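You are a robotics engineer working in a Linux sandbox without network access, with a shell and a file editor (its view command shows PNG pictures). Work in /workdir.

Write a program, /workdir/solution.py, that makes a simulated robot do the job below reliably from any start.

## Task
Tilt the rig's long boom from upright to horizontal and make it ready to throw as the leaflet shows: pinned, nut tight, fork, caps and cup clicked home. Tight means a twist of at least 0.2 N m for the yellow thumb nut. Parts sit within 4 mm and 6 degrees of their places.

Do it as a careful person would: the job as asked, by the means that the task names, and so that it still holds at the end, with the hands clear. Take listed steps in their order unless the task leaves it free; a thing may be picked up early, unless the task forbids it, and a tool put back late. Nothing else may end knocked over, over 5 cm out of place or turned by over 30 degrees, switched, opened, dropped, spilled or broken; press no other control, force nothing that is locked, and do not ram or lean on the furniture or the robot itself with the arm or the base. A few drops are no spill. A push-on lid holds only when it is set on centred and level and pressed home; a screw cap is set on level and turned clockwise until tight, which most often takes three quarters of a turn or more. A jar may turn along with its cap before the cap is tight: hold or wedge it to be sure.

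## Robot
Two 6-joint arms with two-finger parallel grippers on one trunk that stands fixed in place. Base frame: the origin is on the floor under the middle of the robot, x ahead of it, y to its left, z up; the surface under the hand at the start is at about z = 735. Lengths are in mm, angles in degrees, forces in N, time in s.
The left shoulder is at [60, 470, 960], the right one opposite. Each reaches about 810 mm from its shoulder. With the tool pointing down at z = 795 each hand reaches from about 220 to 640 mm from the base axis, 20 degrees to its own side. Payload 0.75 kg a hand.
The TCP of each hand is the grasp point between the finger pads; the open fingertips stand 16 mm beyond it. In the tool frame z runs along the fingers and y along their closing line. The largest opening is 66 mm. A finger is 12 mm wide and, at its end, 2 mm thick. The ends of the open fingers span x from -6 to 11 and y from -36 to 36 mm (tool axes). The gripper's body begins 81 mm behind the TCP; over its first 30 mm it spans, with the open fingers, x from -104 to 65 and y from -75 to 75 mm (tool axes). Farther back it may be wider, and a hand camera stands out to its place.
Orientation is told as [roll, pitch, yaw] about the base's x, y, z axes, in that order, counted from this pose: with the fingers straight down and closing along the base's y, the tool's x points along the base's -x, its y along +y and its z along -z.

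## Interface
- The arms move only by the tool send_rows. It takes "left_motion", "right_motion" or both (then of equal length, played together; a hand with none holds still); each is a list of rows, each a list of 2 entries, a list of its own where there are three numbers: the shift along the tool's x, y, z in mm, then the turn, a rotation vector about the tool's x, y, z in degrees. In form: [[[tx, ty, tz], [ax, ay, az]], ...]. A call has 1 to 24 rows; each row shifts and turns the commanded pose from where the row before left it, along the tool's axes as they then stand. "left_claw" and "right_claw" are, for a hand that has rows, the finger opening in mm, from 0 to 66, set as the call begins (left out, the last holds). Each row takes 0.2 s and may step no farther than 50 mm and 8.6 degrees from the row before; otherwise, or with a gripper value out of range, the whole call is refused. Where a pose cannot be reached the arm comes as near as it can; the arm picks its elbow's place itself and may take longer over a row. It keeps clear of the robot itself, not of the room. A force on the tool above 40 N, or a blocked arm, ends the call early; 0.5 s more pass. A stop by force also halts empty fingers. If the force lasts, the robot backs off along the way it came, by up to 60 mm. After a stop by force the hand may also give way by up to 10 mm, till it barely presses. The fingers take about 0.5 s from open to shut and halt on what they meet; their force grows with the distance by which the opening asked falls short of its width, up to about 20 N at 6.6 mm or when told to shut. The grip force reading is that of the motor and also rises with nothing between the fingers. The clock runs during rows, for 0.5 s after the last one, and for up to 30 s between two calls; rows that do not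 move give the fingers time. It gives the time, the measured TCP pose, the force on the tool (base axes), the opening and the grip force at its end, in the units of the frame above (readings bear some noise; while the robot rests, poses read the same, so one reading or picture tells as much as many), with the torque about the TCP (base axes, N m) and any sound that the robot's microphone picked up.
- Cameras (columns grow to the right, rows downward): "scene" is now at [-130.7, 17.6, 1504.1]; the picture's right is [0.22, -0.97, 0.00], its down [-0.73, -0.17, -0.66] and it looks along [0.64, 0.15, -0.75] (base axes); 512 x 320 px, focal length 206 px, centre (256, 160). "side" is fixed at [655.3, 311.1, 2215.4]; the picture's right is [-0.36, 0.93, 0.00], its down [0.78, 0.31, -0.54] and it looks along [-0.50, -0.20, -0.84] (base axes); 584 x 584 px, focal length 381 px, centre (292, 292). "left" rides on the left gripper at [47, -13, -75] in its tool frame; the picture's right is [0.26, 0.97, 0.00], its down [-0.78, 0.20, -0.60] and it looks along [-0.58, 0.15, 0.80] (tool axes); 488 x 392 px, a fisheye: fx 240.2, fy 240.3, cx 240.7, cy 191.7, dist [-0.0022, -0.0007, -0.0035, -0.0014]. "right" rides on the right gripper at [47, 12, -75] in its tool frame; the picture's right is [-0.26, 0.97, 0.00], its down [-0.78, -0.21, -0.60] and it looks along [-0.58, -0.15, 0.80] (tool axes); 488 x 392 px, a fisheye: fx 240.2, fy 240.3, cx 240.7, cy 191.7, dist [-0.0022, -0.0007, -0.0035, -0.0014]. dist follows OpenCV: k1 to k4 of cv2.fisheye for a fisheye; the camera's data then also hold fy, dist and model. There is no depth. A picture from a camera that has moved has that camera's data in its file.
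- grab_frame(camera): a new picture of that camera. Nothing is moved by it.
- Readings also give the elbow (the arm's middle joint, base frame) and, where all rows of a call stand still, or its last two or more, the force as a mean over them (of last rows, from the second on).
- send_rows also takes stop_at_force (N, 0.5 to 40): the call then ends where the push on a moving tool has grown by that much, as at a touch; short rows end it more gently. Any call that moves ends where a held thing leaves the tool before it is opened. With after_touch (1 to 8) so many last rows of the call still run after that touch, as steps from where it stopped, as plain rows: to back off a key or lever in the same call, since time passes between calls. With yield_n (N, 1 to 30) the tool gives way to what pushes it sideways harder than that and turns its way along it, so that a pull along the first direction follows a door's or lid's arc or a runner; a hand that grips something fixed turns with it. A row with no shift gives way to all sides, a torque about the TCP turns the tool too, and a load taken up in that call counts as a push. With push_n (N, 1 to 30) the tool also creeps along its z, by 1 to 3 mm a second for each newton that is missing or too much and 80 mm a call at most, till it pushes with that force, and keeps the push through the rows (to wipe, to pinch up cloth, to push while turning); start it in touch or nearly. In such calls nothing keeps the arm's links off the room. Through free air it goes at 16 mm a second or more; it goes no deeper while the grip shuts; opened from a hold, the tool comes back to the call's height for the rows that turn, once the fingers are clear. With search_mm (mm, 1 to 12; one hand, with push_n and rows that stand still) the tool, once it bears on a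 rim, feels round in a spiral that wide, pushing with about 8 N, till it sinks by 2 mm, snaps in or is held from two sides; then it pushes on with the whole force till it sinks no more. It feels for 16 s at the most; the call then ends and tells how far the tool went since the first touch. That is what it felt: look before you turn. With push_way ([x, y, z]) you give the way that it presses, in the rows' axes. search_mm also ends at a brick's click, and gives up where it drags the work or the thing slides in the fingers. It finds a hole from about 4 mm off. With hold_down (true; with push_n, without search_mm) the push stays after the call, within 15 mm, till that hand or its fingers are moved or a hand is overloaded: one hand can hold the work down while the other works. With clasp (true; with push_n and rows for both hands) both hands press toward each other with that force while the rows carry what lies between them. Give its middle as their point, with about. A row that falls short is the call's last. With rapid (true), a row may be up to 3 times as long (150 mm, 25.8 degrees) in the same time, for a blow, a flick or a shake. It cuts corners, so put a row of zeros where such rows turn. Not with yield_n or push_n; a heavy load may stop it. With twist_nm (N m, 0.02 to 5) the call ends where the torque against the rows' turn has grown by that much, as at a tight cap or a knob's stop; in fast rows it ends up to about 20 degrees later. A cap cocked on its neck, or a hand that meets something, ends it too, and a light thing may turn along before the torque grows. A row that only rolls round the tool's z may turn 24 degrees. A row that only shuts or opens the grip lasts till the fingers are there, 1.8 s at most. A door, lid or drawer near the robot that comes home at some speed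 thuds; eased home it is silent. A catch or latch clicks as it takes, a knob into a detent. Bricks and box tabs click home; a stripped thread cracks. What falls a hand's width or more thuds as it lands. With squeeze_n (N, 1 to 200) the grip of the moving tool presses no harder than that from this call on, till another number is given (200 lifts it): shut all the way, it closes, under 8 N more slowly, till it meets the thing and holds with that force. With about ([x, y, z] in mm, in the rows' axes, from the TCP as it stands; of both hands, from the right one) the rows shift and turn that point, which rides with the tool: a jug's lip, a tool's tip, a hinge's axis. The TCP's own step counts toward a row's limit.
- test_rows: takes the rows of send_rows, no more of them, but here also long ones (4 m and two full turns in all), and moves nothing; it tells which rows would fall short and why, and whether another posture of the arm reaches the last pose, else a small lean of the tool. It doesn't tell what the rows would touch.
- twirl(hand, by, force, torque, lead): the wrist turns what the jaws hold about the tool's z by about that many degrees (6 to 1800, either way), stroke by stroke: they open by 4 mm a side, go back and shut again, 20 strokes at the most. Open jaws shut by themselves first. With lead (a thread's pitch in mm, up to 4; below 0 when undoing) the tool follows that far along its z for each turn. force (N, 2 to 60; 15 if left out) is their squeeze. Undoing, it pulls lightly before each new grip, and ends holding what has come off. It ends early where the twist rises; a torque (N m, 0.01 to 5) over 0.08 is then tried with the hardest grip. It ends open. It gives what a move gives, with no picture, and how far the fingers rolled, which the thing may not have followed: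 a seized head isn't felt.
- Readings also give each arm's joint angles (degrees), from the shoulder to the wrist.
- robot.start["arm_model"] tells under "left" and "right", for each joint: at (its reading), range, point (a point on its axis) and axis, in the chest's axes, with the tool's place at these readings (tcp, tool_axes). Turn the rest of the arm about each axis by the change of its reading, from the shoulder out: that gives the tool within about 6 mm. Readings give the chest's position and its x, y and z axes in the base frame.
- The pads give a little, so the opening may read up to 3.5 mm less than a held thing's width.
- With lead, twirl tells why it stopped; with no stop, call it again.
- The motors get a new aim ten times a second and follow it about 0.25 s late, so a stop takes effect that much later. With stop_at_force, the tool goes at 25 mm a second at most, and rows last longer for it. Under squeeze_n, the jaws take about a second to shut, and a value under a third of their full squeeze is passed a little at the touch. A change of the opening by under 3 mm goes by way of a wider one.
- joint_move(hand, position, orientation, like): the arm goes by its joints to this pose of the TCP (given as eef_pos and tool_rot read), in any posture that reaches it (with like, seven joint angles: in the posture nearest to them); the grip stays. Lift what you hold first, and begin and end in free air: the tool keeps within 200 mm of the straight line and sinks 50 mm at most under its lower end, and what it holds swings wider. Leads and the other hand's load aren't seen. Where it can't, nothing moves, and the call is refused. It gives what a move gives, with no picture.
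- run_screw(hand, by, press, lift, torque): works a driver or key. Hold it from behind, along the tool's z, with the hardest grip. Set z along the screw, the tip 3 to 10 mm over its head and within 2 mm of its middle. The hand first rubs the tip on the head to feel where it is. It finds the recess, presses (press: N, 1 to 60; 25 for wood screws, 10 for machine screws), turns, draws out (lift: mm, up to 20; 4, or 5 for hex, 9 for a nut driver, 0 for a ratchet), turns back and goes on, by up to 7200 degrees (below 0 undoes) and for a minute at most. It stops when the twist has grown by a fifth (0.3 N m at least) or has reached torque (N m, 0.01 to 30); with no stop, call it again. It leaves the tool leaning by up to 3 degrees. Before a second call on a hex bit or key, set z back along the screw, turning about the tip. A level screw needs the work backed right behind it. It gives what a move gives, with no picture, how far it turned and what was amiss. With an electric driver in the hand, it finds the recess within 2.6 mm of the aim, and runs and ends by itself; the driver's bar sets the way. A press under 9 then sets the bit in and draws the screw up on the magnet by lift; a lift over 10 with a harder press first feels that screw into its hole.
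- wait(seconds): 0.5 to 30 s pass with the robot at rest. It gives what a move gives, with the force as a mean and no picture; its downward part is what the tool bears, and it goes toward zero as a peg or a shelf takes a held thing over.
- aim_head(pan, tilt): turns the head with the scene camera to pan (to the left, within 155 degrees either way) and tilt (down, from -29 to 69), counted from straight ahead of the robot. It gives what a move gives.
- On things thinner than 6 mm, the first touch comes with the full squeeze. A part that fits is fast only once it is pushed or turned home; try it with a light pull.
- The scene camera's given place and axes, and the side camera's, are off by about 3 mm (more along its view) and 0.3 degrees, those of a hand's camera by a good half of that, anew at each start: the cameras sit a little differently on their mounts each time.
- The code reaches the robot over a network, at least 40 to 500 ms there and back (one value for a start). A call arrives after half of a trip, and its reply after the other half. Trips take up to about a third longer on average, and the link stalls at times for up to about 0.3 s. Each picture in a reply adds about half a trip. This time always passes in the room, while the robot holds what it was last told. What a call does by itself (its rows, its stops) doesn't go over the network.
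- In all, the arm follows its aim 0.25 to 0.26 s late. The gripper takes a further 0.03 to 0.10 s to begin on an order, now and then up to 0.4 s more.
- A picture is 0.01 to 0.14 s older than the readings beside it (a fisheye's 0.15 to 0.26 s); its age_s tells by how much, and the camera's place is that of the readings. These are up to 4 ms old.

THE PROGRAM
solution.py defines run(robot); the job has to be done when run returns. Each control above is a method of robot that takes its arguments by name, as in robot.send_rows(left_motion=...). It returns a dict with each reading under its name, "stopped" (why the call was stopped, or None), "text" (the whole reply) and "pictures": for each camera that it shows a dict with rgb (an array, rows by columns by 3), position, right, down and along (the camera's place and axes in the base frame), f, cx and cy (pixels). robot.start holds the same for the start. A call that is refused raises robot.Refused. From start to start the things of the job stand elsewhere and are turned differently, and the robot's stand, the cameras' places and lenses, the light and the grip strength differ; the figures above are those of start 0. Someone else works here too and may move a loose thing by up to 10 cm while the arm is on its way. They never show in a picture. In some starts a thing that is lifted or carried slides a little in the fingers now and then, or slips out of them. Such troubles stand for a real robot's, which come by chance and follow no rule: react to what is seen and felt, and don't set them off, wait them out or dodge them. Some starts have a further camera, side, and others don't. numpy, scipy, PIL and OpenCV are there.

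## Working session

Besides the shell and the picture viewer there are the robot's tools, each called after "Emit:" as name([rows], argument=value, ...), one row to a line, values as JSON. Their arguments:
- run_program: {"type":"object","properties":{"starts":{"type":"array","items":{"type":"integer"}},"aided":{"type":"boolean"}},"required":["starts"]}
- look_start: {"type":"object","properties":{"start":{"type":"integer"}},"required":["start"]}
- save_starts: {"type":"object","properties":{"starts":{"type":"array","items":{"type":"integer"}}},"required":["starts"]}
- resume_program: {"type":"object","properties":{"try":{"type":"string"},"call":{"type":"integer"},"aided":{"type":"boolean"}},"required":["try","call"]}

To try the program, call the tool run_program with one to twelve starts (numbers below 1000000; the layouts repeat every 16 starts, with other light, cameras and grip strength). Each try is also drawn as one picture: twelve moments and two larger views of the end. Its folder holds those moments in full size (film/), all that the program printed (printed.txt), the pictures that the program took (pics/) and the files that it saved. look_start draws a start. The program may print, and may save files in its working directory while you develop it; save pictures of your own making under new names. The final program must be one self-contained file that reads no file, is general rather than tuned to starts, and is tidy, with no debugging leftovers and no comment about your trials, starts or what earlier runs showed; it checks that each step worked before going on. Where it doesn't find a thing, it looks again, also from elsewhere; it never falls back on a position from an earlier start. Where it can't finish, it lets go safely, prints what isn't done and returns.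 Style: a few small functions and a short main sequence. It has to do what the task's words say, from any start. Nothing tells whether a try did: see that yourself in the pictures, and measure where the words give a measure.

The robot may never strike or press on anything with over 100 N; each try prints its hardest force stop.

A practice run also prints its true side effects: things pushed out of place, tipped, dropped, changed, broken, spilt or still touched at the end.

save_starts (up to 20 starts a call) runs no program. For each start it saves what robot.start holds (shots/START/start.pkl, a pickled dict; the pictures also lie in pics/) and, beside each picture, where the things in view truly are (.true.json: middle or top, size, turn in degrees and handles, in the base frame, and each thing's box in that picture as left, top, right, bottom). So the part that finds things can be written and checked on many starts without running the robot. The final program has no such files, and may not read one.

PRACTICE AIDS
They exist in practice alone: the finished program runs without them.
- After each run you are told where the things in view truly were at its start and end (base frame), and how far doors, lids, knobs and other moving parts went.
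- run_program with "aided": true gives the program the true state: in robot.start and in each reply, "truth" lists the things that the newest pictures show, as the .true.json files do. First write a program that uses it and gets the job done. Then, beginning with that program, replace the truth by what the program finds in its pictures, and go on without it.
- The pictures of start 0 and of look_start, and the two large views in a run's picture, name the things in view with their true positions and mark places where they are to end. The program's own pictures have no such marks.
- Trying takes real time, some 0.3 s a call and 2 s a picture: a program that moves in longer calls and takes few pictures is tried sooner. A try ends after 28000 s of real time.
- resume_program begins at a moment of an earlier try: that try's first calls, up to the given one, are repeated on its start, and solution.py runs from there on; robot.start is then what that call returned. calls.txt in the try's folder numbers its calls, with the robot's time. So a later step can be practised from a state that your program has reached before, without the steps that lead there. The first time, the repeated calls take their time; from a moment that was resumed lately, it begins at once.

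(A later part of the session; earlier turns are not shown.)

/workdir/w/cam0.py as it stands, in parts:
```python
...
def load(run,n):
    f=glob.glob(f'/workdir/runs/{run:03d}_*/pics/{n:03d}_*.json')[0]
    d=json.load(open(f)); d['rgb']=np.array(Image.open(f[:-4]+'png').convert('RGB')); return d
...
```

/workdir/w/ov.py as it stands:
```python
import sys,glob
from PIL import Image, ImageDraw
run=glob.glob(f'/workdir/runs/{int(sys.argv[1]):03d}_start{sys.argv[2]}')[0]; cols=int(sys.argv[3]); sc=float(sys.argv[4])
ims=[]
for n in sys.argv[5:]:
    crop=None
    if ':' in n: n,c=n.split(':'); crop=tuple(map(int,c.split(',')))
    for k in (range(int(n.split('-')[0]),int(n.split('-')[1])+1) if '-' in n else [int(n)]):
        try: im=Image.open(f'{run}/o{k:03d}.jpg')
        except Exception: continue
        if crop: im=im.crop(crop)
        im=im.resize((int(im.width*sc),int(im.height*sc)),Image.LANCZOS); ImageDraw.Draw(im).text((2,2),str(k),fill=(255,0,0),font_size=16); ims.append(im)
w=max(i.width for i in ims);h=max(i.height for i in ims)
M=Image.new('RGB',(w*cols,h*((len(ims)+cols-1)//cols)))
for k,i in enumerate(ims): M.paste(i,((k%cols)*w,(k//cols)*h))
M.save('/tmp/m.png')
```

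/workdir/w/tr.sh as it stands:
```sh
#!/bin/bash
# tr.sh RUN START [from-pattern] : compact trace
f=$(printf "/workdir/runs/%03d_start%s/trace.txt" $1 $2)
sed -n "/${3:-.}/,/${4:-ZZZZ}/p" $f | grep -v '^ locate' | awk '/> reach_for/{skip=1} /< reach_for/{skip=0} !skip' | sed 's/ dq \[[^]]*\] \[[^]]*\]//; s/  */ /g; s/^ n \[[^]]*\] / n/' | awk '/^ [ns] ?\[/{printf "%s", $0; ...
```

```bash
cd /workdir/w; W=230 ./tr.sh 35 102 | grep -v '^ anchor' | awk '/##### mount pin/{c++} c<3' | grep -v '^ n\|^ glide\|^ relax' | tail -75
```

```text
 mv [ -80.1 -394.5 145.4] miss [-1.6 0. 0.8] F [6.2, -0.7, 2.2] o 66.0
 mv [ 73. -257.7 -160.3] miss [ 0.4 -1. -1.2] F [-4.8, 3.7, 1.2] o 66.1
look left 9 4.2s [-41. 13. 118. 4. 47. -1.] for 0.70:1 pin 0.47:0 ext 0.81:1 cap 0.78:1 cap 0.54:1 cup 0.76:0 dis 0.56:1 dis* 0.57:0 dis* 0.75:1 nut* 0.66:1 bal 0.68:1
== end True t 97 call 49 tilt 55.0
##### bring_forward nut
== end True t 97 call 49 tilt 55.0
##### bring_forward ball
relay ball 0.7 2s
relay ball inf 0s
pick ball right [ -1. 0. 7. 0. 135. 0.] [ 31. 54. 71. 57. 38. -89.]
< reach_for None 27s
 mv [-0. 0. 30.] miss [ 0.7 -0.9 -2.3] F [8.9, 5.1, -6.2] o 50.0
 mv [-145.6 -75.1 -10.2] miss [ 1.6 -0.1 1.2] F [-0.4, 0.0, 3.6] o 50.0
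look right 2.8s [ 27. 36. 105. 63. 50. -124.] pin* 0.93:1 ext* 0.81:1
 feel 12 [-0.4 -0.1 0.8 -0.1 0.1 -0. ] 22/4934 23/4925 
 mv [ 2. -0.6 -5.8] miss [-0.8 -1.3 -1.6] F [-6.6, -2.5, 3.4] o 50.0
 mv [ -0.8 -1.3 -15.7] miss [-0.7 -1.1 0.9] F [-4.5, -2.1, 3.0] o 50.0
 mv [ 6. -31.4 31.6] miss [-2.3 -0.5 -0.9] F [7.1, 4.0, -5.0] o 61.8
look right 13 4.0s [ 23. 34. 106. 61. 52. -126.] bal* 0.74:160
< set_down None 30s
== end True t 152 call 83 tilt 55.2
##### mount fork
relay fork 0.4 1s
pick fork left [ 3. 0. 83. 0. 165. 0.] [-54. 45. 67. 3. 51. -11.]
< reach_for None 25s
 mv [-0. 0. 30.] miss [ 0.7 1.1 -3.2] F [-0.3, 0.8, -5.7] o 16.6
 mv [-14.1 11.6 -3.1] miss [ 0.1 -0.7 1.7] F [-7.5, 11.2, 0.3] o 16.6
look left 3.9s [-58. 45. 62. 15. 65. -66.] cup 0.76:0 dis 0.56:1
 feel 16 [-0.3 0.3 0.1 0.3 -0.2 -0.2] 52/3380 52/3380 
 mv [-0.7 -1. -6.2] miss [ 1.4 -0.2 -0.5] F [-4.6, 9.0, 0.8] o 16.5
 mv [ 1.4 -0.2 -14.5] miss [ 1.3 -3.3 4. ] F [-4.0, 5.6, 0.8] o 16.5
 mv [-11.4 -1.7 43.5] miss [-0.2 2.2 -5.2] F [-1.0, -0.3, -4.5] o 28.8
look left 17 3.0s [-60. 44. 60. 14. 69. -67.] for* 0.80:16
< set_down None 32s
pick fork right [ 0. -7. 81. -101. -101. -42.] [44. 44. 82. 57. 42. 85.]
< reach_for None 26s
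 mv [-0. 0. 30.] miss [-0.3 -1.5 -2.7] F [1.8, 1.8, -5.9] o 31.3
 mv [110.3 -40.1 9.4] miss [0.9 2.4 0. ] F [-9.4, -7.4, 1.3] o 31.3
look right 3.9s [ 35. 50. 62. 46. 53. 100.] 
 feel 20 [ 0.1 0.1 0.6 -0.5 -0.1 -0.3] 30/1758 30/1759 
 mv [ 0.2 -0.8 3.3] miss [-1.5 -2.1 -3.2] F [-0.4, 0.6, -5.1] o 31.3
 mv [ -1.5 -2.1 -15.1] miss [-1.2 -1.4 1. ] F [2.0, 1.2, 3.6] o 31.3
look right 3.7s [34. 51. 61. 46. 53. 99.] 
 feel 21 [ 0.1 -0.1 0.7 -0.4 0.1 0.1] 31/1861 32/1863 
< lead_in True 21s
 press from [ 0. -0.2 -1.7] [5.0, 4.2, 3.6] [34. 52. 64. 49. 50. 95.] [-1. 1. 1. 1. -1. -1.]
 HEARD right ['heard: snap'] None 31.3
 s [-0.3 -0.7 -2.5] [6 7 4] heard: snap
 pressed True [-0.3 -0.7 -2.4] [6.2, 6.9, 3.5] o 31.3
 mv [ -0.5 -31.6 32. ] miss [1.7 1.8 1.8] F [10.9, 6.5, -4.5] o 43.3
== end True t 270 call 154 tilt 55.1
##### lower_boom
< reach_for None 31s
 mv [ 0.1 -11.9 -8.6] miss [ 0. -0.8 -0.8] F [-0.7, 0.4, -5.2] o 15.8
 mv [ -0. -10.3 -12. ] miss [-0.1 -1.2 -2.7] F [-12.3, 7.9, 4.7] o 15.8
 mv [ -0.1 -7.8 -15.8] miss [ 0. -0.6 -2.5] F [-8.2, 4.7, 0.9] o 15.8
 mv [ 0. -3.9 -16.8] miss [-0.3 -0.2 -1.7] F [-11.4, 8.9, 1.4] o 15.8
 mv [ 0. 22.2 39.1] miss [ 0.2 1.6 -3.2] F [11.1, -9.8, -1.4] o 33.8
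 mv [-52.9 -18.2 67.7] miss [ 0.5 -1. -5.4] F [2.6, -2.5, -3.3] o 66.0
look left 24 7.1s [-46. 41. 48. -9. 73. -3.] pin 0.93:1 ext 0.81:1 cap 0.78:1 cap 0.54:1 cup 0.76:0 dis 0.37:4 dis 0.57:0 dis 0.75:1 nut 0.66:1 bal* 0.74:160
== end True t 325 call 185 tilt 0.4
##### mount pin
relay pin 3.2 0s
pick pin right [ 6. 0. 10. -0. -165. -0.] [ 36. 44. 84. 14. 44. 123.]
< reach_for None 34s
 mv [-0.1 -0. 30. ] miss [-0.3 0.2 -0.9] F [-0.2, -0.7, -4.4] o 17.1
 mv [ 34.2 -294.1 -0.9] miss [ 2.4 -1. 1.5] F [6.6, 2.2, -4.3] o 17.1
look right 5.0s [ 13. 31. 103. -25. 45. -90.] 
 feel 27 [ 0.4 -0.1 0.9 -0. -0.2 0.2] 27/1049 29/1078 
 mv [ 1.5 -0.6 -6.3] miss [ 0.9 0.3 -0.4] F [-6.6, -0.1, 2.6] o 17.1
 mv [ 0.8 0.3 -14.4] miss [-0.4 -0.1 -0.2] F [-6.7, -1.2, 3.4] o 17.1
 mv [-6.1 10.5 43.3] miss [ 0.1 -0.7 1.5] F [7.1, 0.6, -5.1] o 29.0
look right 28 3.8s [ 14. 30. 103. -24. 46. -88.] pin* 1.00:267
< set_down None 51s
pick pin right [-12. 0. -5. 0. 45. 0.] [-10. 58. 69. 31. 88. 40.]
```

```bash
cd /workdir/w; sed -n '/^pick pin right \[-12/,$p' ../runs/035_start102/trace.txt | head -24 | sed 's/  */ /g' | cut -c1-260; python ov.py 35 102 3 0.5 28-30
```

```text
pick pin right [-12. 0. -5. 0. 45. 0.] [-10. 58. 69. 31. 88. 40.]
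> reach_for
 mv [ 31.2 -58. -12.4] miss [ 0.2 0.5 -5.7] dq [ 0.01 1.38 -1.23 0.16 0.64 0.05] [-1 1 -1 -1 -1 -1] F [-7.2, 1.1, 9.6] o 37.9
 anchor [ 4. -0.7 -0.5] 
 locate 0 [0. 0. 0. 0. 0. 0.] tilt 0.46
look right 29 4.0s [-13. 57. 60. 29. 95. 43.] pin* 1.00:267
 mv [-14.2 19. -25.1] miss [-17. 18.3 -17.5] dq [1.51 2.28 1.2 0.68 1.34 0.9 ] [ 1 1 1 1 -1 -1] F [15.6, -13.3, 28.2] o 37.9
 locate 0 [0. 0. 0. 0. 0. 0.] tilt 0.46
look right 30 3.8s [-13. 55. 65. 29. 90. 40.] pin* 1.00:267
 STOP right send_rows [-13. 55. 65. 29. 88. 40.] [-0.5, 0.7, 5.8] [-0.92, -0.55, -0.2] stopped in row 9 (right hand): the force on the tool passed its limit at 40 N (the readings are from after the stop); the commande
 TROUBLE the right arm stopped: stopped in row 9 (right hand): the force on the tool passed its limit at 40 N (the readings are from after the stop); the commanded pose is now the measured one
!!! Mishap: the right arm stopped: stopped in row 9 (right hand): the force on the tool passed its limit at 40 N (the readings are from after the stop); the commanded pose is now the measured one.
== end False t 400 call 227 tilt 0.5
##### mount pin
pick pin right [-12. 0. -5. 0. 45. 0.] [-10. 58. 69. 31. 88. 40.]
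> reach_for
 anchor [ 0.1 -0.1 0.1] 
 mv [-7.3 0.9 2.9] miss [-7.3 2.8 -4.1] dq [ 0.11 0.31 0.96 0.05 0.58 -0.1 ] [-1 1 -1 -1 1 1] F [-10.3, 1.0, 13.6] o 37.9
 anchor [ 0.3 -0.2 0.1] 
 locate 0 [0. 0. 0. 0. 0. 0.] tilt 0.46
look right 31 4.0s [-13. 58. 59. 29. 95. 43.] pin* 1.00:267
 mv [-17. 20.6 -24.1] miss [-13.5 8.5 -21.8] dq [ 0.56 2.39 1.25 0.34 -0.13 -0.73] [ 1 1 1 1 -1 -1] F [16.1, -12.2, 32.9] o 37.9
 locate 0 [0. 0. 0. 0. 0. 0.] tilt 0.46
look right 32 5.4s [-12. 55. 65. 30. 91. 42.] pin* 1.00:267
```

View /workdir/runs/035_start102/film.png

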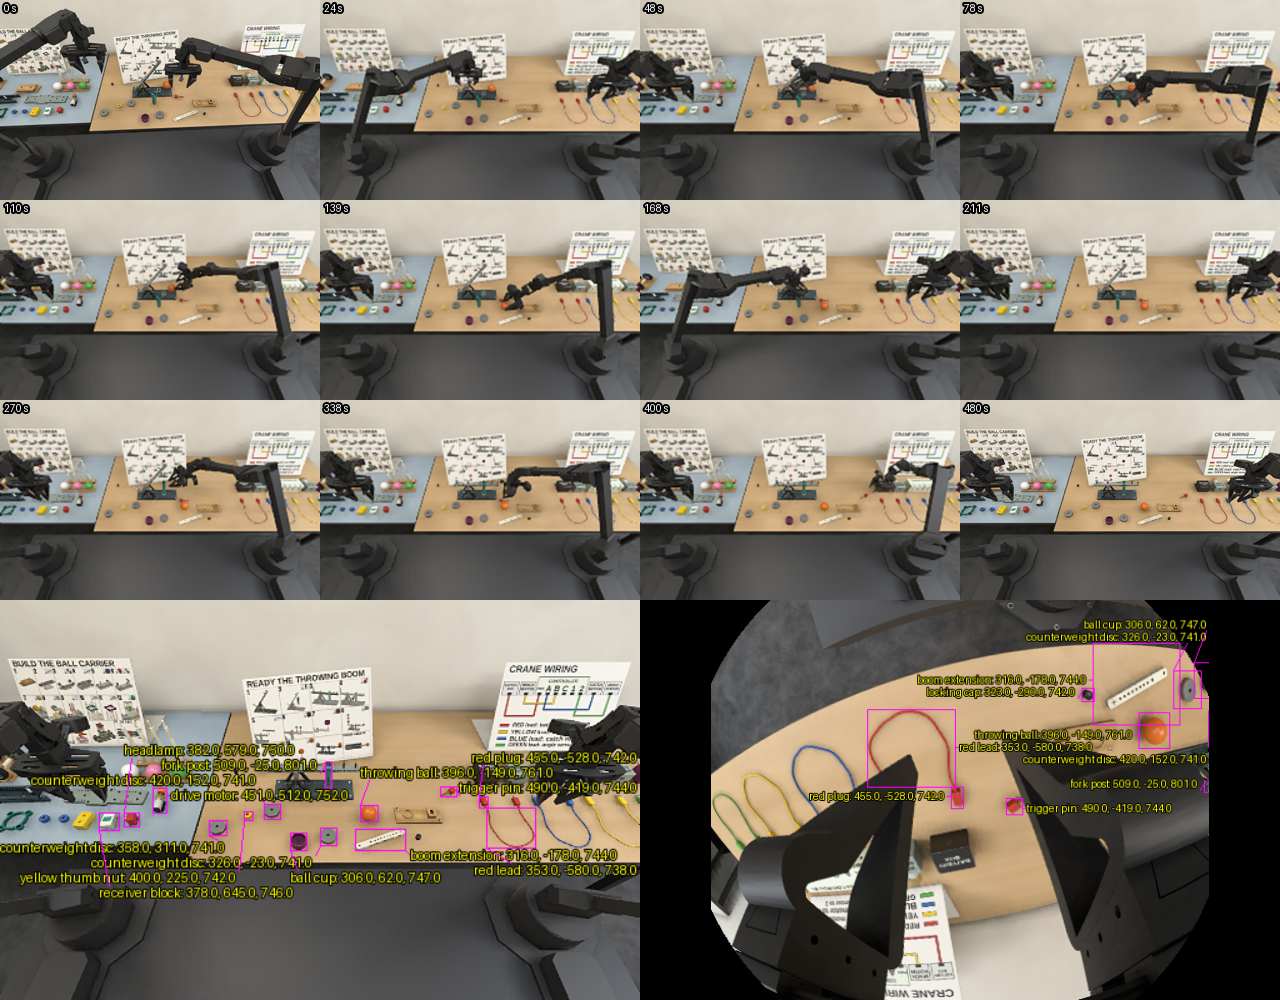

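```bash
cd /workdir/w; sed -n '1,/^def go/p' src/f_see.py
```

```text
from e_world import *


# ---------------------------------------------------------------- finding things in pictures

def table_grid(step):
    x, y = np.mgrid[170:800:step, -750:750:step]
    return np.dstack([x, y, np.full(x.shape, TABLE)])


def find_fixtures(world, view):
    """Find the table's top, the rig, the leaflet and the wooden holder in a picture from the head."""
    grid = table_grid(5)
    wood = sample(view.odd(), view.pixels(grid)) < 0.5
    _, patches, sizes, _ = cv2.connectedComponentsWithStats(cv2.erode(wood.astype(np.uint8), np.ones((3, 3), np.uint8)))
    if len(sizes) < 2 or sizes[1:, 4].max() < 4000:
        return False
    world.zone = ConvexHull(grid[patches == 1 + sizes[1:, 4].argmax()][:, :2]).equations
    spots = table_grid(10).reshape(-1, 3)
    spots = spots[world.in_zone(spots, 40) & (np.abs(spots[:, 1]) < 450) & (spots[:, 0] < 700)]
    share, rig = sweep(view, [(world.rig.shape, SAME), (world.boom.shape, shift(z=100) @ turn(X * -world.tilt))], spots, range(-90, 91, 6))
    if share < 0.6:
        return False
    world.rig.pose, heading = rig, untwist(rig)[5]
    world.set_boom(world.tilt)
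    spots = table_grid(7).reshape(-1, 3)
    spots, local = spots[world.in_zone(spots)], carry(inv(rig), spots[world.in_zone(spots)])
    plain = copy.copy(view)
    plain.smooth = np.dstack([view.odd() * 150 + 50] * 3)
    for thing, picture, where, least in ((world.leaflet, plain, (local[:, 0] > 40) & (np.abs(local[:, 1]) < 400), 0.5),
                                         (world.holder, view, (local[:, 0] < 100) & (np.abs(local[:, 1] + 400) < 170), 0.45)):
        share, T = sweep(picture, [(thing.shape, SAME)], spots[where], heading + np.arange(-40, 41, 4))
        thing.pose = T if share > least else None
    return True


def cover(view, image, body, places):
    """The mean of the image over a body's points, for each place: a point and a turn about the upright."""
    points = body @ np.swapaxes(spin(2, places[:, 3]), 1, 2) + places[:, None, :3]
    return sample(image, view.pixels(points)).mean(axis=1)


def guesses(world, view, part, seed):
    """Poses in which the part covers the seed, and as much of its colour as it can."""
    rng, found, pixel = np.random.default_rng(0), [], view.pixels(seed)
    image = cv2.GaussianBlur(np.where(view.free, view.tint(part.shape.colour), np.float32(0.5)), (0, 0), 0.8)
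    grounds = {world.ground(seed + d) for d in (0, 20 * X, -20 * X, -50 * X, 20 * Y, -20 * Y)}
    for rest, ground in itertools.product(part.rests, grounds):
        body, spins = carry(rest, part.shape.inner), part.round and abs(rest[2, 2]) > 0.9
        yaws = np.zeros(1) if spins else np.arange(0, 360, min(20, 500 / part.shape.size))
        places = view.on_level(pixel, ground + body[:, 2:]) - body @ np.swapaxes(spin(2, yaws), 1, 2)
        places = np.c_[places.reshape(-1, 3), np.repeat(yaws, len(body))]
        for k in peaks(cover(view, image, body, places), places / [40, 40, 1, 60], 1 if spins else 3):
            place = places[k]
            for spread in (4, 2, 1):
                tried = place + rng.normal(size=(60, 4)) * spread * [1, 1, 0, 0 if spins else 50 / part.shape.size]
                scores = cover(view, image, body, tried)
                place = tried[np.argsort(-scores)[:5]].mean(axis=0)
            T = pose(place[:3]) @ turn(Z * place[3]) @ rest
            if world.ground(carry(T, part.shape.middle)) == ground:
                found.append((scores.max(), T))
    best = max([score for score, _ in found], default=0)
    return [T for score, T in found if score > max(0.75 * best, 0.42)]


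def sharpness(view, point):
    """Pixels to the millimetre."""
    return view.focal[0] / np.linalg.norm(point - view.pose[:3, 3])


def judge(view, shape, T, blockers):
    """How well the picture bears out a shape at this pose in colour and edges, how much of it shows, and the edges it explains."""
    local, scale, tint = inv(view.pose) @ T, sharpness(view, carry(T, shape.middle)), view.tint(shape.colour)
    trace, inner = Trace(view, shape, local, blockers, 2), carry(local, shape.inner)
    rim, inner = trace.weight * (trace.kind == 1), inner[view.open_to(inner, blockers)]
    if rim.sum() < 1 or len(inner) < 5:
        return 0.0, 0.0, 0.0
    spill = rim @ sample(tint, [trace.pixels + trace.normal * np.clip(4 * scale, 2, 7)])[0] / rim.sum()
    colour = sample(tint, [view.project(inner)]).mean() - 0.8 * spill
    colour, share = np.clip(colour / 0.8, 0, 1), trace.share(local)
    return colour * share / 0.75, trace.shown, colour * (share - 0.3) * trace.weight.sum()


def refine(world, view, part, T):
    """The judgement of the pose near this one that best fits the picture's edges, and that pose."""
    middle, back = carry(T, part.shape.middle), inv(view.pose)
    blockers = world.blockers(view.pose, middle, part.shape.size, [part])
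    reach = round(np.clip(4 * sharpness(view, middle), 2, 8))
    x = fit([(view, part.shape, lambda x: back @ on_table(T, x), lambda x: blockers)], (4, 4, 8), reaches=(reach, 2))[0]
    return (*judge(view, part.shape, on_table(T, x), blockers), on_table(T, x))


def best_merit(view, point):
    return np.interp(sharpness(view, point), (0, 0.3, 1.2), (0, 0.1, 1))


def sighting(world, view, part, starts, least=0.4):
    """The merit of the best fit from these poses, which is 0 if the picture bears out none, and its pose.

    A row of holes also fits a hole or two out of step, so the best fits are tried again from there.
    """
    fits = [refine(world, view, part, T) for T in starts]
    for quality, _, _, T in sorted(fits, key=lambda one: -one[2])[:3]:
        step = T[:3, :3] @ part.pitch * [1, 1, 0]
        if quality > least and np.linalg.norm(step) > 5:
            fits += [refine(world, view, part, moved(T, k * step)) for k in (-2, -1, 1, 2)]
    fits = [(explained * part.odds(T) if explained > 0 else quality - 1, quality, shown, T) for quality, shown, explained, T in fits
            if quality > least and shown > 0.35
            and world.gap(part.shape, moved(T, 2 * Z), [other for other in world.loose() if other is part or other.merit < CLEAR], 0) > -4]
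    _, quality, shown, T = max(fits, key=lambda one: one[0], default=(0, 0, 0, SAME))
    return min(quality, 1) ** 2 * shown * best_merit(view, T[:3, 3]), T


def seeds(world, view, part):
    """Places on the table where a patch of a part's colour and breadth stands out, the clearest first."""
    grid, blur = table_grid(2) + 7 * Z, 0.17 * min(np.sort(part.shape.high - part.shape.low)[1], 40)
    top = sample(np.pad(view.tint(part.shape.colour) * view.free, 1), view.pixels(grid) + 1)
    patch = cv2.GaussianBlur(top, (0, 0), blur / 1.4) - 0.8 * cv2.GaussianBlur(top, (0, 0), blur * 2.5)
    tops = (patch > 0.15) & (patch == cv2.dilate(patch, np.ones((7, 7), np.uint8)))
    found, back = grid[tops][np.argsort(-patch[tops])], inv(view.pose)
    found = found[world.in_zone(found, -10) & (np.linalg.norm(found - world.rig.pose[:3, 3], axis=1) < world.range)]
    return found[view.open_to(carry(back, found + 3 * unit(view.pose[:3, 3] - found)),
                              [(thing.shape, back @ thing.pose, 1) for thing in world.sure([part])])]


def track(world, view, part, afresh):
    """Whether a part shows where it was. Its pose is bettered, or forgotten if it is plainly gone."""
    middle = part.middle()
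    shown = Trace(view, part.shape, inv(view.pose) @ part.pose, world.blockers(view.pose, middle, part.shape.size, [part]), 0).shown
    if shown < 0.35 or (best_merit(view, middle) * shown < 0.6 * part.merit and not afresh):
        return False
    least = 0.25 if part.merit > 0.3 else 0.4
    merit, T = sighting(world, view, part, [part.pose])
    if afresh or merit == 0 or part.merit < 0.5 * best_merit(view, middle) * shown:
        merit, T = sighting(world, view, part, [part.pose] + guesses(world, view, part, middle), least)
    if merit > 0.7 * part.merit or (merit > CLEAR and (afresh or np.linalg.norm(T[:3, 3] - part.pose[:3, 3]) > 6)):
        part.pose, part.merit = T, merit
    elif merit > 0 and afresh:
        part.pose = T
    elif merit == 0 and shown > 0.65 and sharpness(view, middle) > 0.6:
        part.lose()
    return merit > 0


def notice(world, view, parts, afresh=None):
    """Bring the places of these loose parts up to date, and look for those that are missing. Returns those that show."""
    shown = [part for part in parts if part.pose is not None and track(world, view, part, part is afresh)]
    for part in sorted(parts, key=lambda part: (part.shape.colour in (BLACK, WHITE, GREY), -part.shape.size, part.merit)):
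        if part in shown or part.merit >= CLEAR:
            continue
        tried = []
        for seed in seeds(world, view, part):
            if len(tried) < 4 and all(np.linalg.norm(seed - other) > 0.6 * part.shape.size for other in tried):
                tried.append(seed)
                merit, T = sighting(world, view, part, guesses(world, view, part, seed))
                if merit > part.merit and not world.taken(part, T):
                    part.pose, part.merit = T, merit
                    shown.append(part)
                if part.merit > 0.5 * best_merit(view, seed):
                    break
    return shown


def locate(world, arm):
    """Correct the arm's errors, and the boom's tilt, by what its camera shows of the rig."""
    view, guess = arm.view, arm.view.pose
    places = {world.rig: lambda x: world.rig.pose, world.boom: lambda x: world.boom_at(world.tilt + x[6])}

    def terms(camera):
        def term(thing):
            near = world.sure([thing, world.leaflet, world.stand])
            return view, thing.shape, lambda x: inv(camera(x)) @ places[thing](x), lambda x: [
                (other.shape, inv(camera(x)) @ other.pose, 1.0) for other in near]
        return [term(thing) for thing in places]

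    def search(spread):
        far = np.linalg.norm(world.rig.middle() - guess[:3, 3])
        limit = 2 * np.sqrt(np.trace(spread[3:, 3:]) + np.trace(spread[:3, :3]) / (far * RAD) ** 2)
        local = [inv(guess) @ thing.pose for thing in places]
        traces = [Trace(view, thing.shape, T, reach=0) for thing, T in zip(places, local)]
        if sum(trace.weight.sum() for trace in traces) < 40:
            return []
        turns = swings(view, traces, local, min(limit, 8), 4 if limit > 4 else 1) if limit > 2 else []
        return [(np.r_[0, 0, 0, swing, 0], (8, 5, 3, 2)) for swing in turns] + [(np.zeros(7), (6, 3, 2))]

    amount, (change,) = arm.learn(lambda error: arm.tool(error=error) @ arm.lens(error), terms, search, [0.3])
    world.set_boom(world.tilt + change)
    arm.sightings += amount > 150
    arm.aimed()
    return amount


def look(world, arm, parts=(), afresh=None):
    """Take a picture with the hand's camera and learn from it. Returns those of the loose parts that show."""
    view = arm.photo()
    locate(world, arm)
    return notice(world, view, parts, afresh)


def outlook(world, arm, a, points):
    """How sharply the camera would show each point from this posture."""
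    view = copy.copy(arm.view)
    view.pose = arm.tool(a) @ arm.lens()
    back, rays = inv(view.pose), view.pose[:3, 3] - points
    far = np.linalg.norm(rays, axis=1)
    seen = view.open_to(carry(back, points + 6 * unit(rays)), [(thing.shape, back @ thing.pose, 0) for thing in world.known() if thing.fixed])
    return seen * view.focal[0] / far * np.clip(rays[:, 2] / far / 0.6, 0.2, 1)


def vantage(world, arm, points, weights, distance):
    """A posture, well clear of everything, from which the camera shows the most of these points, and its worth."""
    rng, n = world.rng, 500
    targets = points[rng.choice(len(points), n, p=weights / weights.sum())]
    heading = np.arctan2(*(targets - arm.shoulder)[:, 1::-1].T) / RAD + rng.normal(size=n) * 35
    R = spin(2, heading) @ spin(1, -rng.uniform(-15, 45, n)) @ DOWN @ spin(2, rng.normal(size=n) * 35)
    sight = unit(np.c_[rng.uniform(-0.45, 0.45, n), rng.uniform(-0.65, -0.1, n), np.ones(n)]) * distance * rng.uniform(0.8, 1.6, (n, 1))
    T = np.tile(np.eye(4), (n, 1, 1))
    T[:, :3, :3], T[:, :3, 3] = R, targets - np.einsum("nij,nj->ni", R, carry(arm.lens(), sight))
    postures = arm.angles(T)
    postures = postures[(strain(postures) < 2) & (T[:, 2, 3] > world.ceiling() + 50)][:130]
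    marks = carry(world.rig.pose, world.rig.shape.points[::25])
    worths = []
    for a in postures:
        sharp = np.minimum(outlook(world, arm, a, np.vstack([points, marks])) * distance / arm.view.focal[0], 1)
        worth = sharp[:len(points)] ** 2 @ weights / weights.sum() * (0.6 + 0.4 * min(2 * sharp[len(points):].mean(), 1))
        worths.append(worth * np.exp(-0.1 * strain(a) - np.linalg.norm(a - arm.a) / 700))
    for k in np.argsort(worths)[::-1]:
        if world.room(arm, postures[k], 66, enough=40) >= 35:
            return postures[k], worths[k]
    return None, 0.0


def go(world, arm, goal, claw=None):
```

```bash
cd /workdir/w; W=200 ./tr.sh 35 118 | grep '^look\|^pick\|^relay\|^###\|TROUBLE\|HEARD\|STOP' | awk '/##### mount fork/{exit} 1' | uniq | head -50; echo; W=200 ./tr.sh 35 126 | grep '^look\|^pick\|^relay\|^###\|TROUBLE\|HEARD\|STOP' | awk '/##### mount fork/{exit} 1' | sed -n '/bring_forward disc/,$p' | head -24
```

```text
look left 1 4.1s [-40. 23. 92. -8. 41. 8.] for* 0.68:1 pin 0.07:1 ext* 0.07:1 cap* 0.54:1 cap* 0.10:1 cup 0.08:1 dis* 0.10:1 dis 0.07:2 dis 0.08:2 nut 0.06:2 bal* 0.29:1
look left 2 4.2s [-51. 39. 58. 12. 79. -52.] for* 0.68:1 pin* 0.56:0 ext 0.07:1 cap 0.54:1 cap 0.10:1 cup 0.08:1 dis 0.10:1 dis* 0.38:0 dis* 0.68:0 nut* 0.37:1 bal* 0.29:1
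look right 3 10.6s [ 59. 36. 69. -24. 36. 103.] for* 0.68:1 pin 0.56:0 ext 0.07:1 cap* 0.54:1 cap* 0.17:242 cup 0.08:1 dis 0.10:1 dis 0.38:0 dis* 0.68:0 nut 0.37:1 bal 0.29:1
look right 4 4.4s [ 56. 40. 57. -16. 64. 88.] for* 0.68:1 pin* 0.57:0 ext* 0.21:5 cap* 0.54:1 cap* 0.20:240 cup 0.08:1 dis* 0.51:1 dis 0.38:0 dis 0.68:0 nut 0.37:1 bal* 0.34:1
look right 5 4.0s [64. 26. 90. -8. 47. 60.] for* 0.67:1 pin 0.57:0 ext* 0.82:1 cap 0.54:1 cap 0.20:240 cup* 0.80:0 dis* 0.81:1 dis* 0.34:0 dis 0.68:0 nut* 0.27:1 bal* 0.33:0
##### bring_forward pin
relay pin 0.8 2s
relay pin 1.0 1s
##### bring_forward extension
##### bring_forward cap
look left 6 3.8s [-28. 39. 68. -33. 56. 127.] for* 0.67:1 pin 0.57:0 ext 0.82:1 cap 0.54:1 cap 0.20:240 cup 0.80:0 dis 0.81:1 dis 0.34:0 dis* 0.53:1 nut 0.27:1 bal* 0.47:0
look left 7 2.4s [-24. 33. 65. -16. 70. 38.] for* 0.67:1 pin 0.57:0 ext 0.82:1 cap* 0.63:1 cap 0.20:240 cup 0.80:0 dis 0.81:1 dis 0.34:0 dis 0.53:1 nut 0.27:1 bal 0.47:0
relay cap inf 0s
 TROUBLE the cap was hemmed in
##### bring_forward cap
look right 8 3.1s [ 33. 28. 90. 34. 36. -22.] for 0.67:1 pin 0.57:0 ext 0.82:1 cap 0.63:1 cap 0.20:240 cup 0.80:0 dis 0.81:1 dis* 0.34:0 dis 0.53:1 nut* 0.26:1 bal* 0.67:1
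look right 9 2.8s [ 38. 30. 87. 13. 32. -14.] for* 0.67:1 pin 0.57:0 ext 0.82:1 cap 0.63:1 cap 0.20:240 cup 0.80:0 dis 0.81:1 dis* 0.34:0 dis 0.53:1 nut* 0.32:1 bal* 0.67:1
relay cap inf 1s
 TROUBLE the cap is out of reach
##### bring_forward cap
look left 10 3.2s [-26. 35. 76. -40. 43. 155.] for* 0.50:2 pin* 0.57:0 ext 0.82:1 cap 0.63:1 cap* 0.20:240 cup 0.80:0 dis 0.81:1 dis 0.34:0 dis 0.53:1 nut 0.32:1 bal* 0.49:0
look left 11 2.7s [-24. 46. 53. -31. 67. 96.] for 0.50:2 pin 0.57:0 ext 0.82:1 cap 0.63:1 cap 0.20:240 cup 0.80:0 dis 0.81:1 dis 0.34:0 dis* 0.47:1 nut 0.32:1 bal* 0.45:0
relay cap inf 1s
relay cap inf 2s
 TROUBLE the cap is out of reach
##### bring_forward cap
look left 12 2.3s [-26. 53. 40. -26. 92. 107.] for* 0.52:2 pin 0.57:0 ext 0.82:1 cap 0.63:1 cap 0.20:240 cup 0.80:0 dis 0.81:1 dis 0.34:0 dis* 0.55:1 nut* 0.50:1 bal 0.45:0
look left 13 3.6s [-30. 48. 46. -7. 82. 97.] for* 0.49:1 pin 0.57:0 ext 0.82:1 cap 0.63:1 cap 0.20:240 cup 0.80:0 dis 0.81:1 dis* 0.34:0 dis 0.55:1 nut* 0.49:1 bal* 0.47:0
relay cap inf 1s
relay cap inf 2s
 TROUBLE the cap is out of reach
##### bring_forward cap
look left 14 2.8s [-21. 33. 75. -41. 49. 127.] for 0.49:1 pin 0.57:0 ext 0.82:1 cap 0.63:1 cap 0.20:240 cup 0.80:0 dis 0.81:1 dis 0.34:0 dis* 0.47:1 nut 0.49:1 bal* 0.40:0
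look left 15 3.3s [-22. 41. 73. -49. 46. 113.] for 0.49:1 pin 0.57:0 ext 0.82:1 cap 0.63:1 cap 0.20:240 cup 0.80:0 dis 0.81:1 dis 0.34:0 dis 0.47:1 nut 0.49:1 bal* 0.39:0
relay cap inf 1s
 TROUBLE the cap is out of reach
##### bring_forward cap
look left 16 2.6s [-31. 42. 42. -16. 87. 156.] for* 0.41:1 pin 0.57:0 ext 0.82:1 cap* 0.63:1 cap 0.20:240 cup 0.80:0 dis 0.81:1 dis 0.34:0 dis 0.47:1 nut 0.49:1 bal* 0.42:0
look left 17 3.5s [-25. 29. 77. -19. 55. 51.] for* 0.44:1 pin 0.57:0 ext 0.82:1 cap 0.63:1 cap 0.20:240 cup 0.80:0 dis 0.81:1 dis 0.34:0 dis 0.47:1 nut 0.49:1 bal 0.42:0
relay cap inf 1s
 TROUBLE the cap is out of reach
##### bring_forward cap
look left 18 3.7s [-20. 19. 85. -24. 56. 76.] for 0.44:1 pin 0.57:0 ext 0.82:1 cap 0.63:1 cap 0.20:240 cup 0.80:0 dis 0.81:1 dis 0.34:0 dis* 0.46:1 nut 0.49:1 bal 0.42:0
look left 19 2.4s [-26. 37. 78. -39. 54. 104.] for 0.44:1 pin 0.57:0 ext 0.82:1 cap 0.63:1 cap 0.20:240 cup* 0.80:0 dis 0.81:1 dis 0.34:0 dis* 0.53:1 nut 0.49:1 bal* 0.42:0
relay cap inf 1s
 TROUBLE the cap is out of reach
##### bring_forward cup
##### bring_forward disc
look left 20 3.2s [-25. 9. 118. -3. 48. 63.] for* 0.34:2 pin 0.57:0 ext 0.82:1 cap* 0.48:1 cap 0.20:240 cup 0.80:0 dis 0.81:1 dis* 0.63:0 dis* 0.53:1 nut* 0.45:1 bal 0.42:0
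##### bring_forward disc

##### bring_forward disc
look right 8 4.5s [ 52. 46. 66. 23. 43. -29.] for 0.79:1 pin 0.76:0 ext 0.82:1 cap 0.76:278 cap* 0.63:1 cup 0.62:1 dis* 0.54:0 dis 0.19:1 dis* 0.23:0 nut* 0.39:2 bal* 0.74:1
##### bring_forward disc
look right 9 3.4s [61. 42. 63. 3. 54. 1.] for 0.79:1 pin 0.76:0 ext 0.82:1 cap* 0.72:277 cap 0.63:1 cup 0.62:1 dis* 0.61:1 dis* 0.96:1 dis* 0.42:1 nut* 0.39:1 bal 0.74:1
##### bring_forward disc
look right 10 3.4s [39. 51. 50. 16. 53. 27.] for 0.79:1 pin 0.76:0 ext 0.82:1 cap* 0.64:278 cap 0.63:1 cup* 0.56:1 dis 0.61:1 dis 0.96:1 dis* 0.53:1 nut 0.39:1 bal* 0.89:0
relay disc 2.4 2s
relay disc inf 0s
pick disc right [ -5. 0. 20. 0. 135. 0.] [ 34. 66. 50. 42. 26. -59.]
 TROUBLE the disc is not between the fingers
##### bring_forward disc
relay disc 2.6 2s
relay disc inf 0s
pick disc right [ -5. 0. 20. 0. 135. 0.] [ 34. 66. 51. 41. 25. -56.]
look right 6.3s [ 21. 29. 120. 56. 56. 32.] ext 0.58:1
look right 36 6.0s [ 16. 30. 118. 51. 59. 34.] bal* 0.64:326
```

```bash
cd /workdir/w; python ov.py 35 118 2 0.8 3-4; cp /tmp/m.png /tmp/m1.png; sed -n '/^pick disc right/,$p' ../runs/035_start126/trace.txt | sed 's/ dq \[[^]]*\] \[[^]]*\]//; s/  */ /g' | grep -v '^ anchor\|^>\|^<' | head -44 | cut -c1-200; W=200 ./tr.sh 35 121 | grep '^look\|^pick\|^###\|TROUBLE\|HEARD\|STOP' | sed 's/for.*ext[^ ]* [^ ]* //; s/ cup.*//' | head -24
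```

```text
pick disc right [ -5. 0. 20. 0. 135. 0.] [ 34. 66. 50. 42. 26. -59.]
 mv [ 49. -36.5 -82.4] miss [2. 1.2 5.5] F [0.0, 1.0, 2.4] o 66.0
 locate 96 [ 0.1 -0.3 -0.3 -0.1 0. 0. ] tilt 55.08
look right 11 4.1s [ 32. 55. 67. 50. 24. -69.] dis* 0.56:0 bal 0.89:0
 mv [ 12.5 18.8 -13. ] miss [-1.5 -0.3 -3.2] F [-11.5, -7.3, 4.0] o 66.0
 locate 76 [ 0.1 0.2 -0.1 -0. -0.1 -0. ] tilt 55.08
look right 12 4.5s [ 33. 61. 57. 46. 25. -63.] dis* 0.57:0
 mv [ 3.1 8.3 -13.7] miss [-1.7 -0.9 -2.6] F [-4.1, -3.0, 3.7] o 66.0
 glide 0 [ 1.3 3.9 -8.2] rot [ 0. 0.5 -0. ]
 n [-0.4 0.8 -3.7] [ 2.9 3.4 -1.9] 4
 n [ 2. 2.2 -0.9] [1.6 1. 0. ] 4
 n [ 1.5 1.1 -0.4] [-0.2 -0.1 -0.3] 5
 glide -> True
 relax [-0.3 0.3 0. ] [8.5, 5.2, -2.8] o 0.0
 mv [-16.7 -27.2 31.7] miss [ 0.9 -1.8 0.5] F [12.3, 6.0, -6.1] o 62.2
 TROUBLE the disc is not between the fingers
!!! Mishap: the disc is not between the fingers.
== end False t 135 call 69 tilt 55.1
##### bring_forward disc
relay disc 2.6 2s
relay disc inf 0s
pick disc right [ -5. 0. 20. 0. 135. 0.] [ 34. 66. 51. 41. 25. -56.]
 mv [-0.2 -5.6 4.3] miss [ 1.1 -0.7 2.3] F [10.9, 6.3, -5.3] o 65.9
 locate 110 [ 0.2 -0.3 -0.2 -0. -0. 0. ] tilt 55.08
look right 13 2.9s [ 33. 54. 67. 50. 22. -67.] bal* 0.89:0
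 TROUBLE the disc is not where it was
!!! Mishap: the disc is not where it was.
== end False t 140 call 73 tilt 55.1
##### bring_forward disc
 mv [-73.1 38.6 93.8] miss [-0.7 0.6 -0.3] F [0.9, 0.1, -5.6] o 65.9
 locate 206 [-0. -0.3 0.1 0. 0.1 0.1] tilt 55.07
look right 14 3.1s [ 42. 44. 60. 12. 47. -18.] for 0.79:1 pin 0.76:0 ext 0.82:1 cap 0.64:278 cap* 0.47:1 cup* 0.41:1 dis* 0.61:1 dis 0.96:1 dis* 0.14:78 nut* 0.29:2 bal* 0.99:0
 mv [ 72.3 6.6 -64.5] miss [-0.2 0. 1.9] F [2.8, 2.3, 3.4] o 65.9
 locate 109 [ 0.4 -0.1 -0.2 -0.1 -0.1 0. ] tilt 55.07
look right 15 4.6s [ 38. 58. 52. 16. 32. -47.] for 0.79:1 pin 0.76:0 ext 0.82:1 cap 0.64:278 cap 0.47:1 cup 0.41:1 dis 0.61:1 dis 0.96:1 nut 0.29:2 bal* 0.99:0
 mv [-123.9 -109. 40.3] miss [-0.8 1.3 -0.7] F [11.9, 8.8, -1.8] o 65.9
 locate 114 [0.2 0.3 0. 0. 0. 0.1] tilt 55.07
look right 16 3.9s [ 38. 46. 58. 7. 81. -18.] for* 0.79:1 pin* 0.59:1 ext 0.82:1 cap* 0.79:278 cap 0.47:1 cup 0.41:1 dis 0.61:1 dis 0.96:1 nut 0.29:2 bal* 0.70:0
 mv [-9.7 65.2 15.1] miss [-0.8 -0.2 1.2] F [9.2, 7.8, -2.0] o 65.9
 locate 264 [ 0.3 0.1 0.2 0.1 0.1 -0. ] tilt 55.20
look right 17 3.9s [ 44. 32. 84. 12. 38. -24.] for 0.79:1 pin* 0.68:1 ext 0.82:1 cap* 0.96:278 cap* 0.45:1 cup* 0.71:1 dis* 0.61:1 dis* 0.96:1 nut 0.29:2 bal* 0.80:0
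 mv [ -51.7 -154.1 -2.2] miss [ 0.3 -0.8 -0.8] F [7.6, 5.5, -2.9] o 65.9
 locate 84 [-0. 0.2 -0. 0. -0. 0.1] tilt 55.20
look right 18 3.2s [ 38. 25. 92. -0. 69. -24.] for 0.79:1 pin* 0.64:0 ext* 0.58:1 cap* 0.96:278 cap 0.45:1 cup 0.71:1 dis 0.61:1 dis 0.96:1 nut 0.29:2 bal 0.80:0
look left 1 5.8s [-32. 12. 109. -9. 35. 10.] cap* 0.41:1
look left 2 4.0s [-23. 20. 99. -33. 41. 39.] cap* 0.39:0 cap* 0.04:90
look right 3 5.4s [59. 45. 48. 1. 61. 6.] cap 0.39:0 cap 0.04:90
look right 4 6.8s [60. 49. 50. 3. 40. 12.] cap 0.39:0 cap 0.04:90
look right 5 4.6s [49. 23. 93. 24. 48. 3.] cap* 0.57:1 cap* 0.17:3
look right 6 3.4s [ -5. 21. 92. 33. 69. -43.] cap 0.57:1 cap* 0.17:3
##### bring_forward pin
look right 7 3.9s [ 48. 32. 78. 8. 52. -26.] cap* 0.86:0 cap* 0.23:2
##### bring_forward extension
##### bring_forward cap
##### bring_forward cap
look right 8 4.1s [ 64. 47. 59. -30. 41. 35.] cap 0.86:0 cap* 0.26:0
look right 9 3.1s [ 60. 50. 57. -25. 36. 24.] cap 0.86:0 cap* 0.49:1
 TROUBLE the cap was hemmed in
##### bring_forward cap
pick cap left [-13. -2. 20. -7. 119. 13.] [-52. 49. 81. 43. 58. 48.]
look right 5.9s [39. 61. 49. 70. 44. 88.] 
look right 12.2s [39. 60. 49. 68. 44. 89.] 
 HEARD right ['heard: snap'] None 31.3
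 STOP right send_rows [39. 64. 48. 73. 45. 84.] [-1.4, -2.3, -0.1] [-0.06, -0.2, -0.32] stopped in row 2 (right hand): it sank and bears again, or is held from two sides; the commanded pose is now the
##### lower_boom
look left 29 6.4s [-40. 32. 69. -3. 64. 15.] pin 0.92:1 ext 0.67:1 cap* 0.50:0 cap 0.32:1
##### mount pin
pick pin right [ 0. 0. 12. 0. 165. 0.] [ 38. 44. 83. 15. 38. -43.]
```

View /tmp/m1.png

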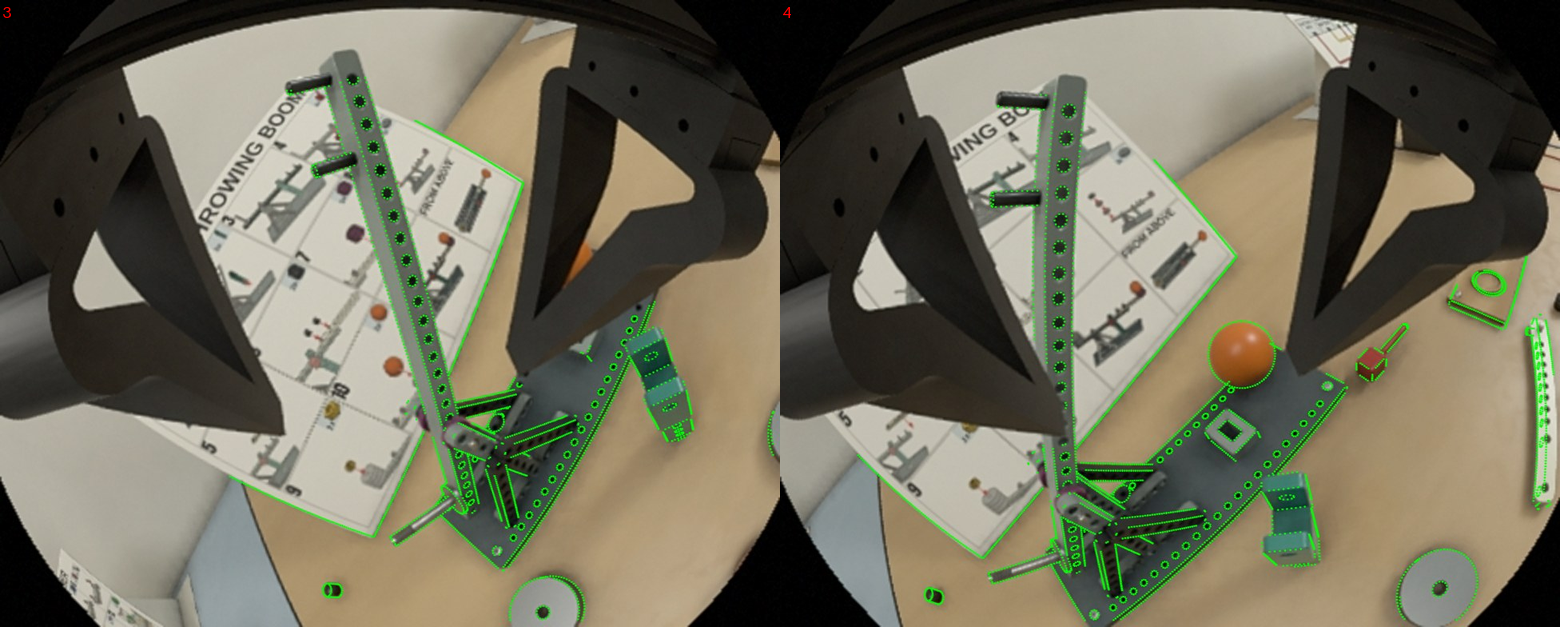

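```bash
cd /workdir/w; python ov.py 35 126 2 0.75 11-14; cp /tmp/m.png /tmp/m1.png; cat > /tmp/x.py <<'EOF'
import pickle,numpy as np
L=pickle.load(open('/workdir/runs/035_start126/log.pkl','rb'))
for i in range(60,70):
    c,k,r=L[i][:3]
    if 'right_eef_pos' in r: print(i,c,k.get('right_claw'),r['t'],r['right_eef_pos'],r['right_tool_rot'],r['right_wrist_force'],r['right_opening'],r['right_grasp_force'],[l for l in r['text'].split('\n') if 'heard' in l])
EOF
python - < /tmp/x.py; grep -h 'Mishap' ../runs/03[1-5]_start*/printed.txt | sed 's/stopped in row.*//' | sort | uniq -c | sort -rn; for d in ../runs/03[1-5]_start*; do echo -n "$(basename $d):$(grep -c 'has moved\|not where' $d/printed.txt)/$(grep -c 'not between' $d/printed.txt) "; done
```

```text
60 wait None 118.2 [603.8, -46.2, 777.8] [-3.0, -46.4, 62.0] [-8.7, -5.7, 4.0] 66.0 0.1 []
62 send_rows None 121.1 [608.5, -37.0, 766.8] [-2.7, -46.8, 60.0] [-4.1, -3.0, 3.7] 66.0 0.1 []
63 send_rows None 122.4 [606.9, -36.4, 760.5] [-2.6, -46.5, 59.9] [-9.6, -6.8, 3.7] 66.0 0.1 []
64 send_rows None 123.8 [608.2, -34.0, 758.6] [-2.8, -46.7, 60.0] [-11.6, -6.9, 4.1] 66.0 0.0 []
65 send_rows None 125.1 [609.9, -32.8, 759.0] [-3.0, -46.8, 60.1] [-12.1, -7.1, 4.8] 66.0 0.1 []
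66 send_rows 0.0 127.6 [610.1, -32.1, 759.6] [-2.4, -46.5, 59.6] [-6.9, -3.9, 3.5] 0.0 22.3 []
67 send_rows None 129.1 [609.8, -31.8, 759.6] [-2.2, -46.6, 59.5] [8.5, 5.2, -2.8] 0.0 23.0 []
68 send_rows 62.0 131.3 [608.8, -31.8, 758.6] [-2.2, -46.5, 59.6] [9.0, 4.7, -3.7] 62.2 0.0 []
69 send_rows None 134.7 [591.3, -58.0, 789.2] [-2.2, -46.3, 60.0] [12.3, 6.0, -6.1] 62.2 0.2 []
     31 Mishap: the cap is out of reach.
     30 Mishap: the joint is not between the fingers.
     14 Mishap: the extension has moved.
     14 Mishap: the disc is out of reach.
     12 Mishap: the right arm stopped: 
     11 Mishap: the ball is not where it was.
     10 Mishap: the left arm stopped: 
      9 Mishap: the nut is not to be seen.
      9 Mishap: the fork is not to be seen.
      6 Mishap: the nut is not on the rig.
      6 Mishap: the cap was hemmed in.
      6 Mishap: the cap has moved.
      4 Mishap: the disc has moved.
      4 Mishap: the cup is not on the rig.
      3 Mishap: there is no room round the cap.
      3 Mishap: the disc is not where it was.
      3 Mishap: the cup has moved.
      2 Mishap: there is no room round the disc.
      2 Mishap: the pin has moved.
      2 Mishap: the extension is not to be seen.
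      1 Mishap: the pin is not where it was.
      1 Mishap: the pin does not go in.
      1 Mishap: the nut does not go in.
      1 Mishap: the left arm stopped: out of reach.
      1 Mishap: the left arm does not reach.
      1 Mishap: the fork has moved.
      1 Mishap: the extension is not where it was.
      1 Mishap: the disc was hemmed in.
      1 Mishap: the disc is not between the fingers.
      1 Mishap: the cap is not where it was.
      1 Mishap: the cap is not to be seen.
      1 Mishap: the boom is not down.
      1 Mishap: no free way for the right arm.
031_start33:6/0 031_start41:3/0 031_start44:0/0 031_start45:1/0 031_start47:0/0 031_start51:2/0 031_start55:0/0 031_start56:1/0 031_start58:1/0 031_start59:1/0 031_start68:2/0 031_start70:0/0 032_start80:0/0 032_start81:0/0 032_start82:1/0 032_start83:0/0 032_start84:0/0 032_start85:0/0 032_start86:1/0 032_start87:0/0 032_start88:0/0 032_start92:3/0 032_start93:0/10 032_start94:0/0 033_start100:0/0 033_start101:2/0 033_start105:1/0 033_start109:0/10 033_start86:2/0 033_start92:0/0 033_start93:0/10 033_start95:1/0 033_start96:0/0 033_start97:0/0 033_start98:1/0 033_start99:1/0 034_start102:0/0 034_start103:1/0 034_start104:1/0 034_start106:1/0 034_start107:0/0 034_start108:3/0 034_start109:0/0 034_start110:1/0 034_start114:0/0 034_start38:1/0 034_start93:0/0 034_start98:0/0 035_start102:0/0 035_start109:0/0 035_start111:1/0 035_start112:1/0 035_start113:0/0 035_start115:1/0 035_start116:1/0 035_start117:1/0 035_start118:0/0 035_start121:2/0 035_start126:1/1 035_start130:1/0 
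```

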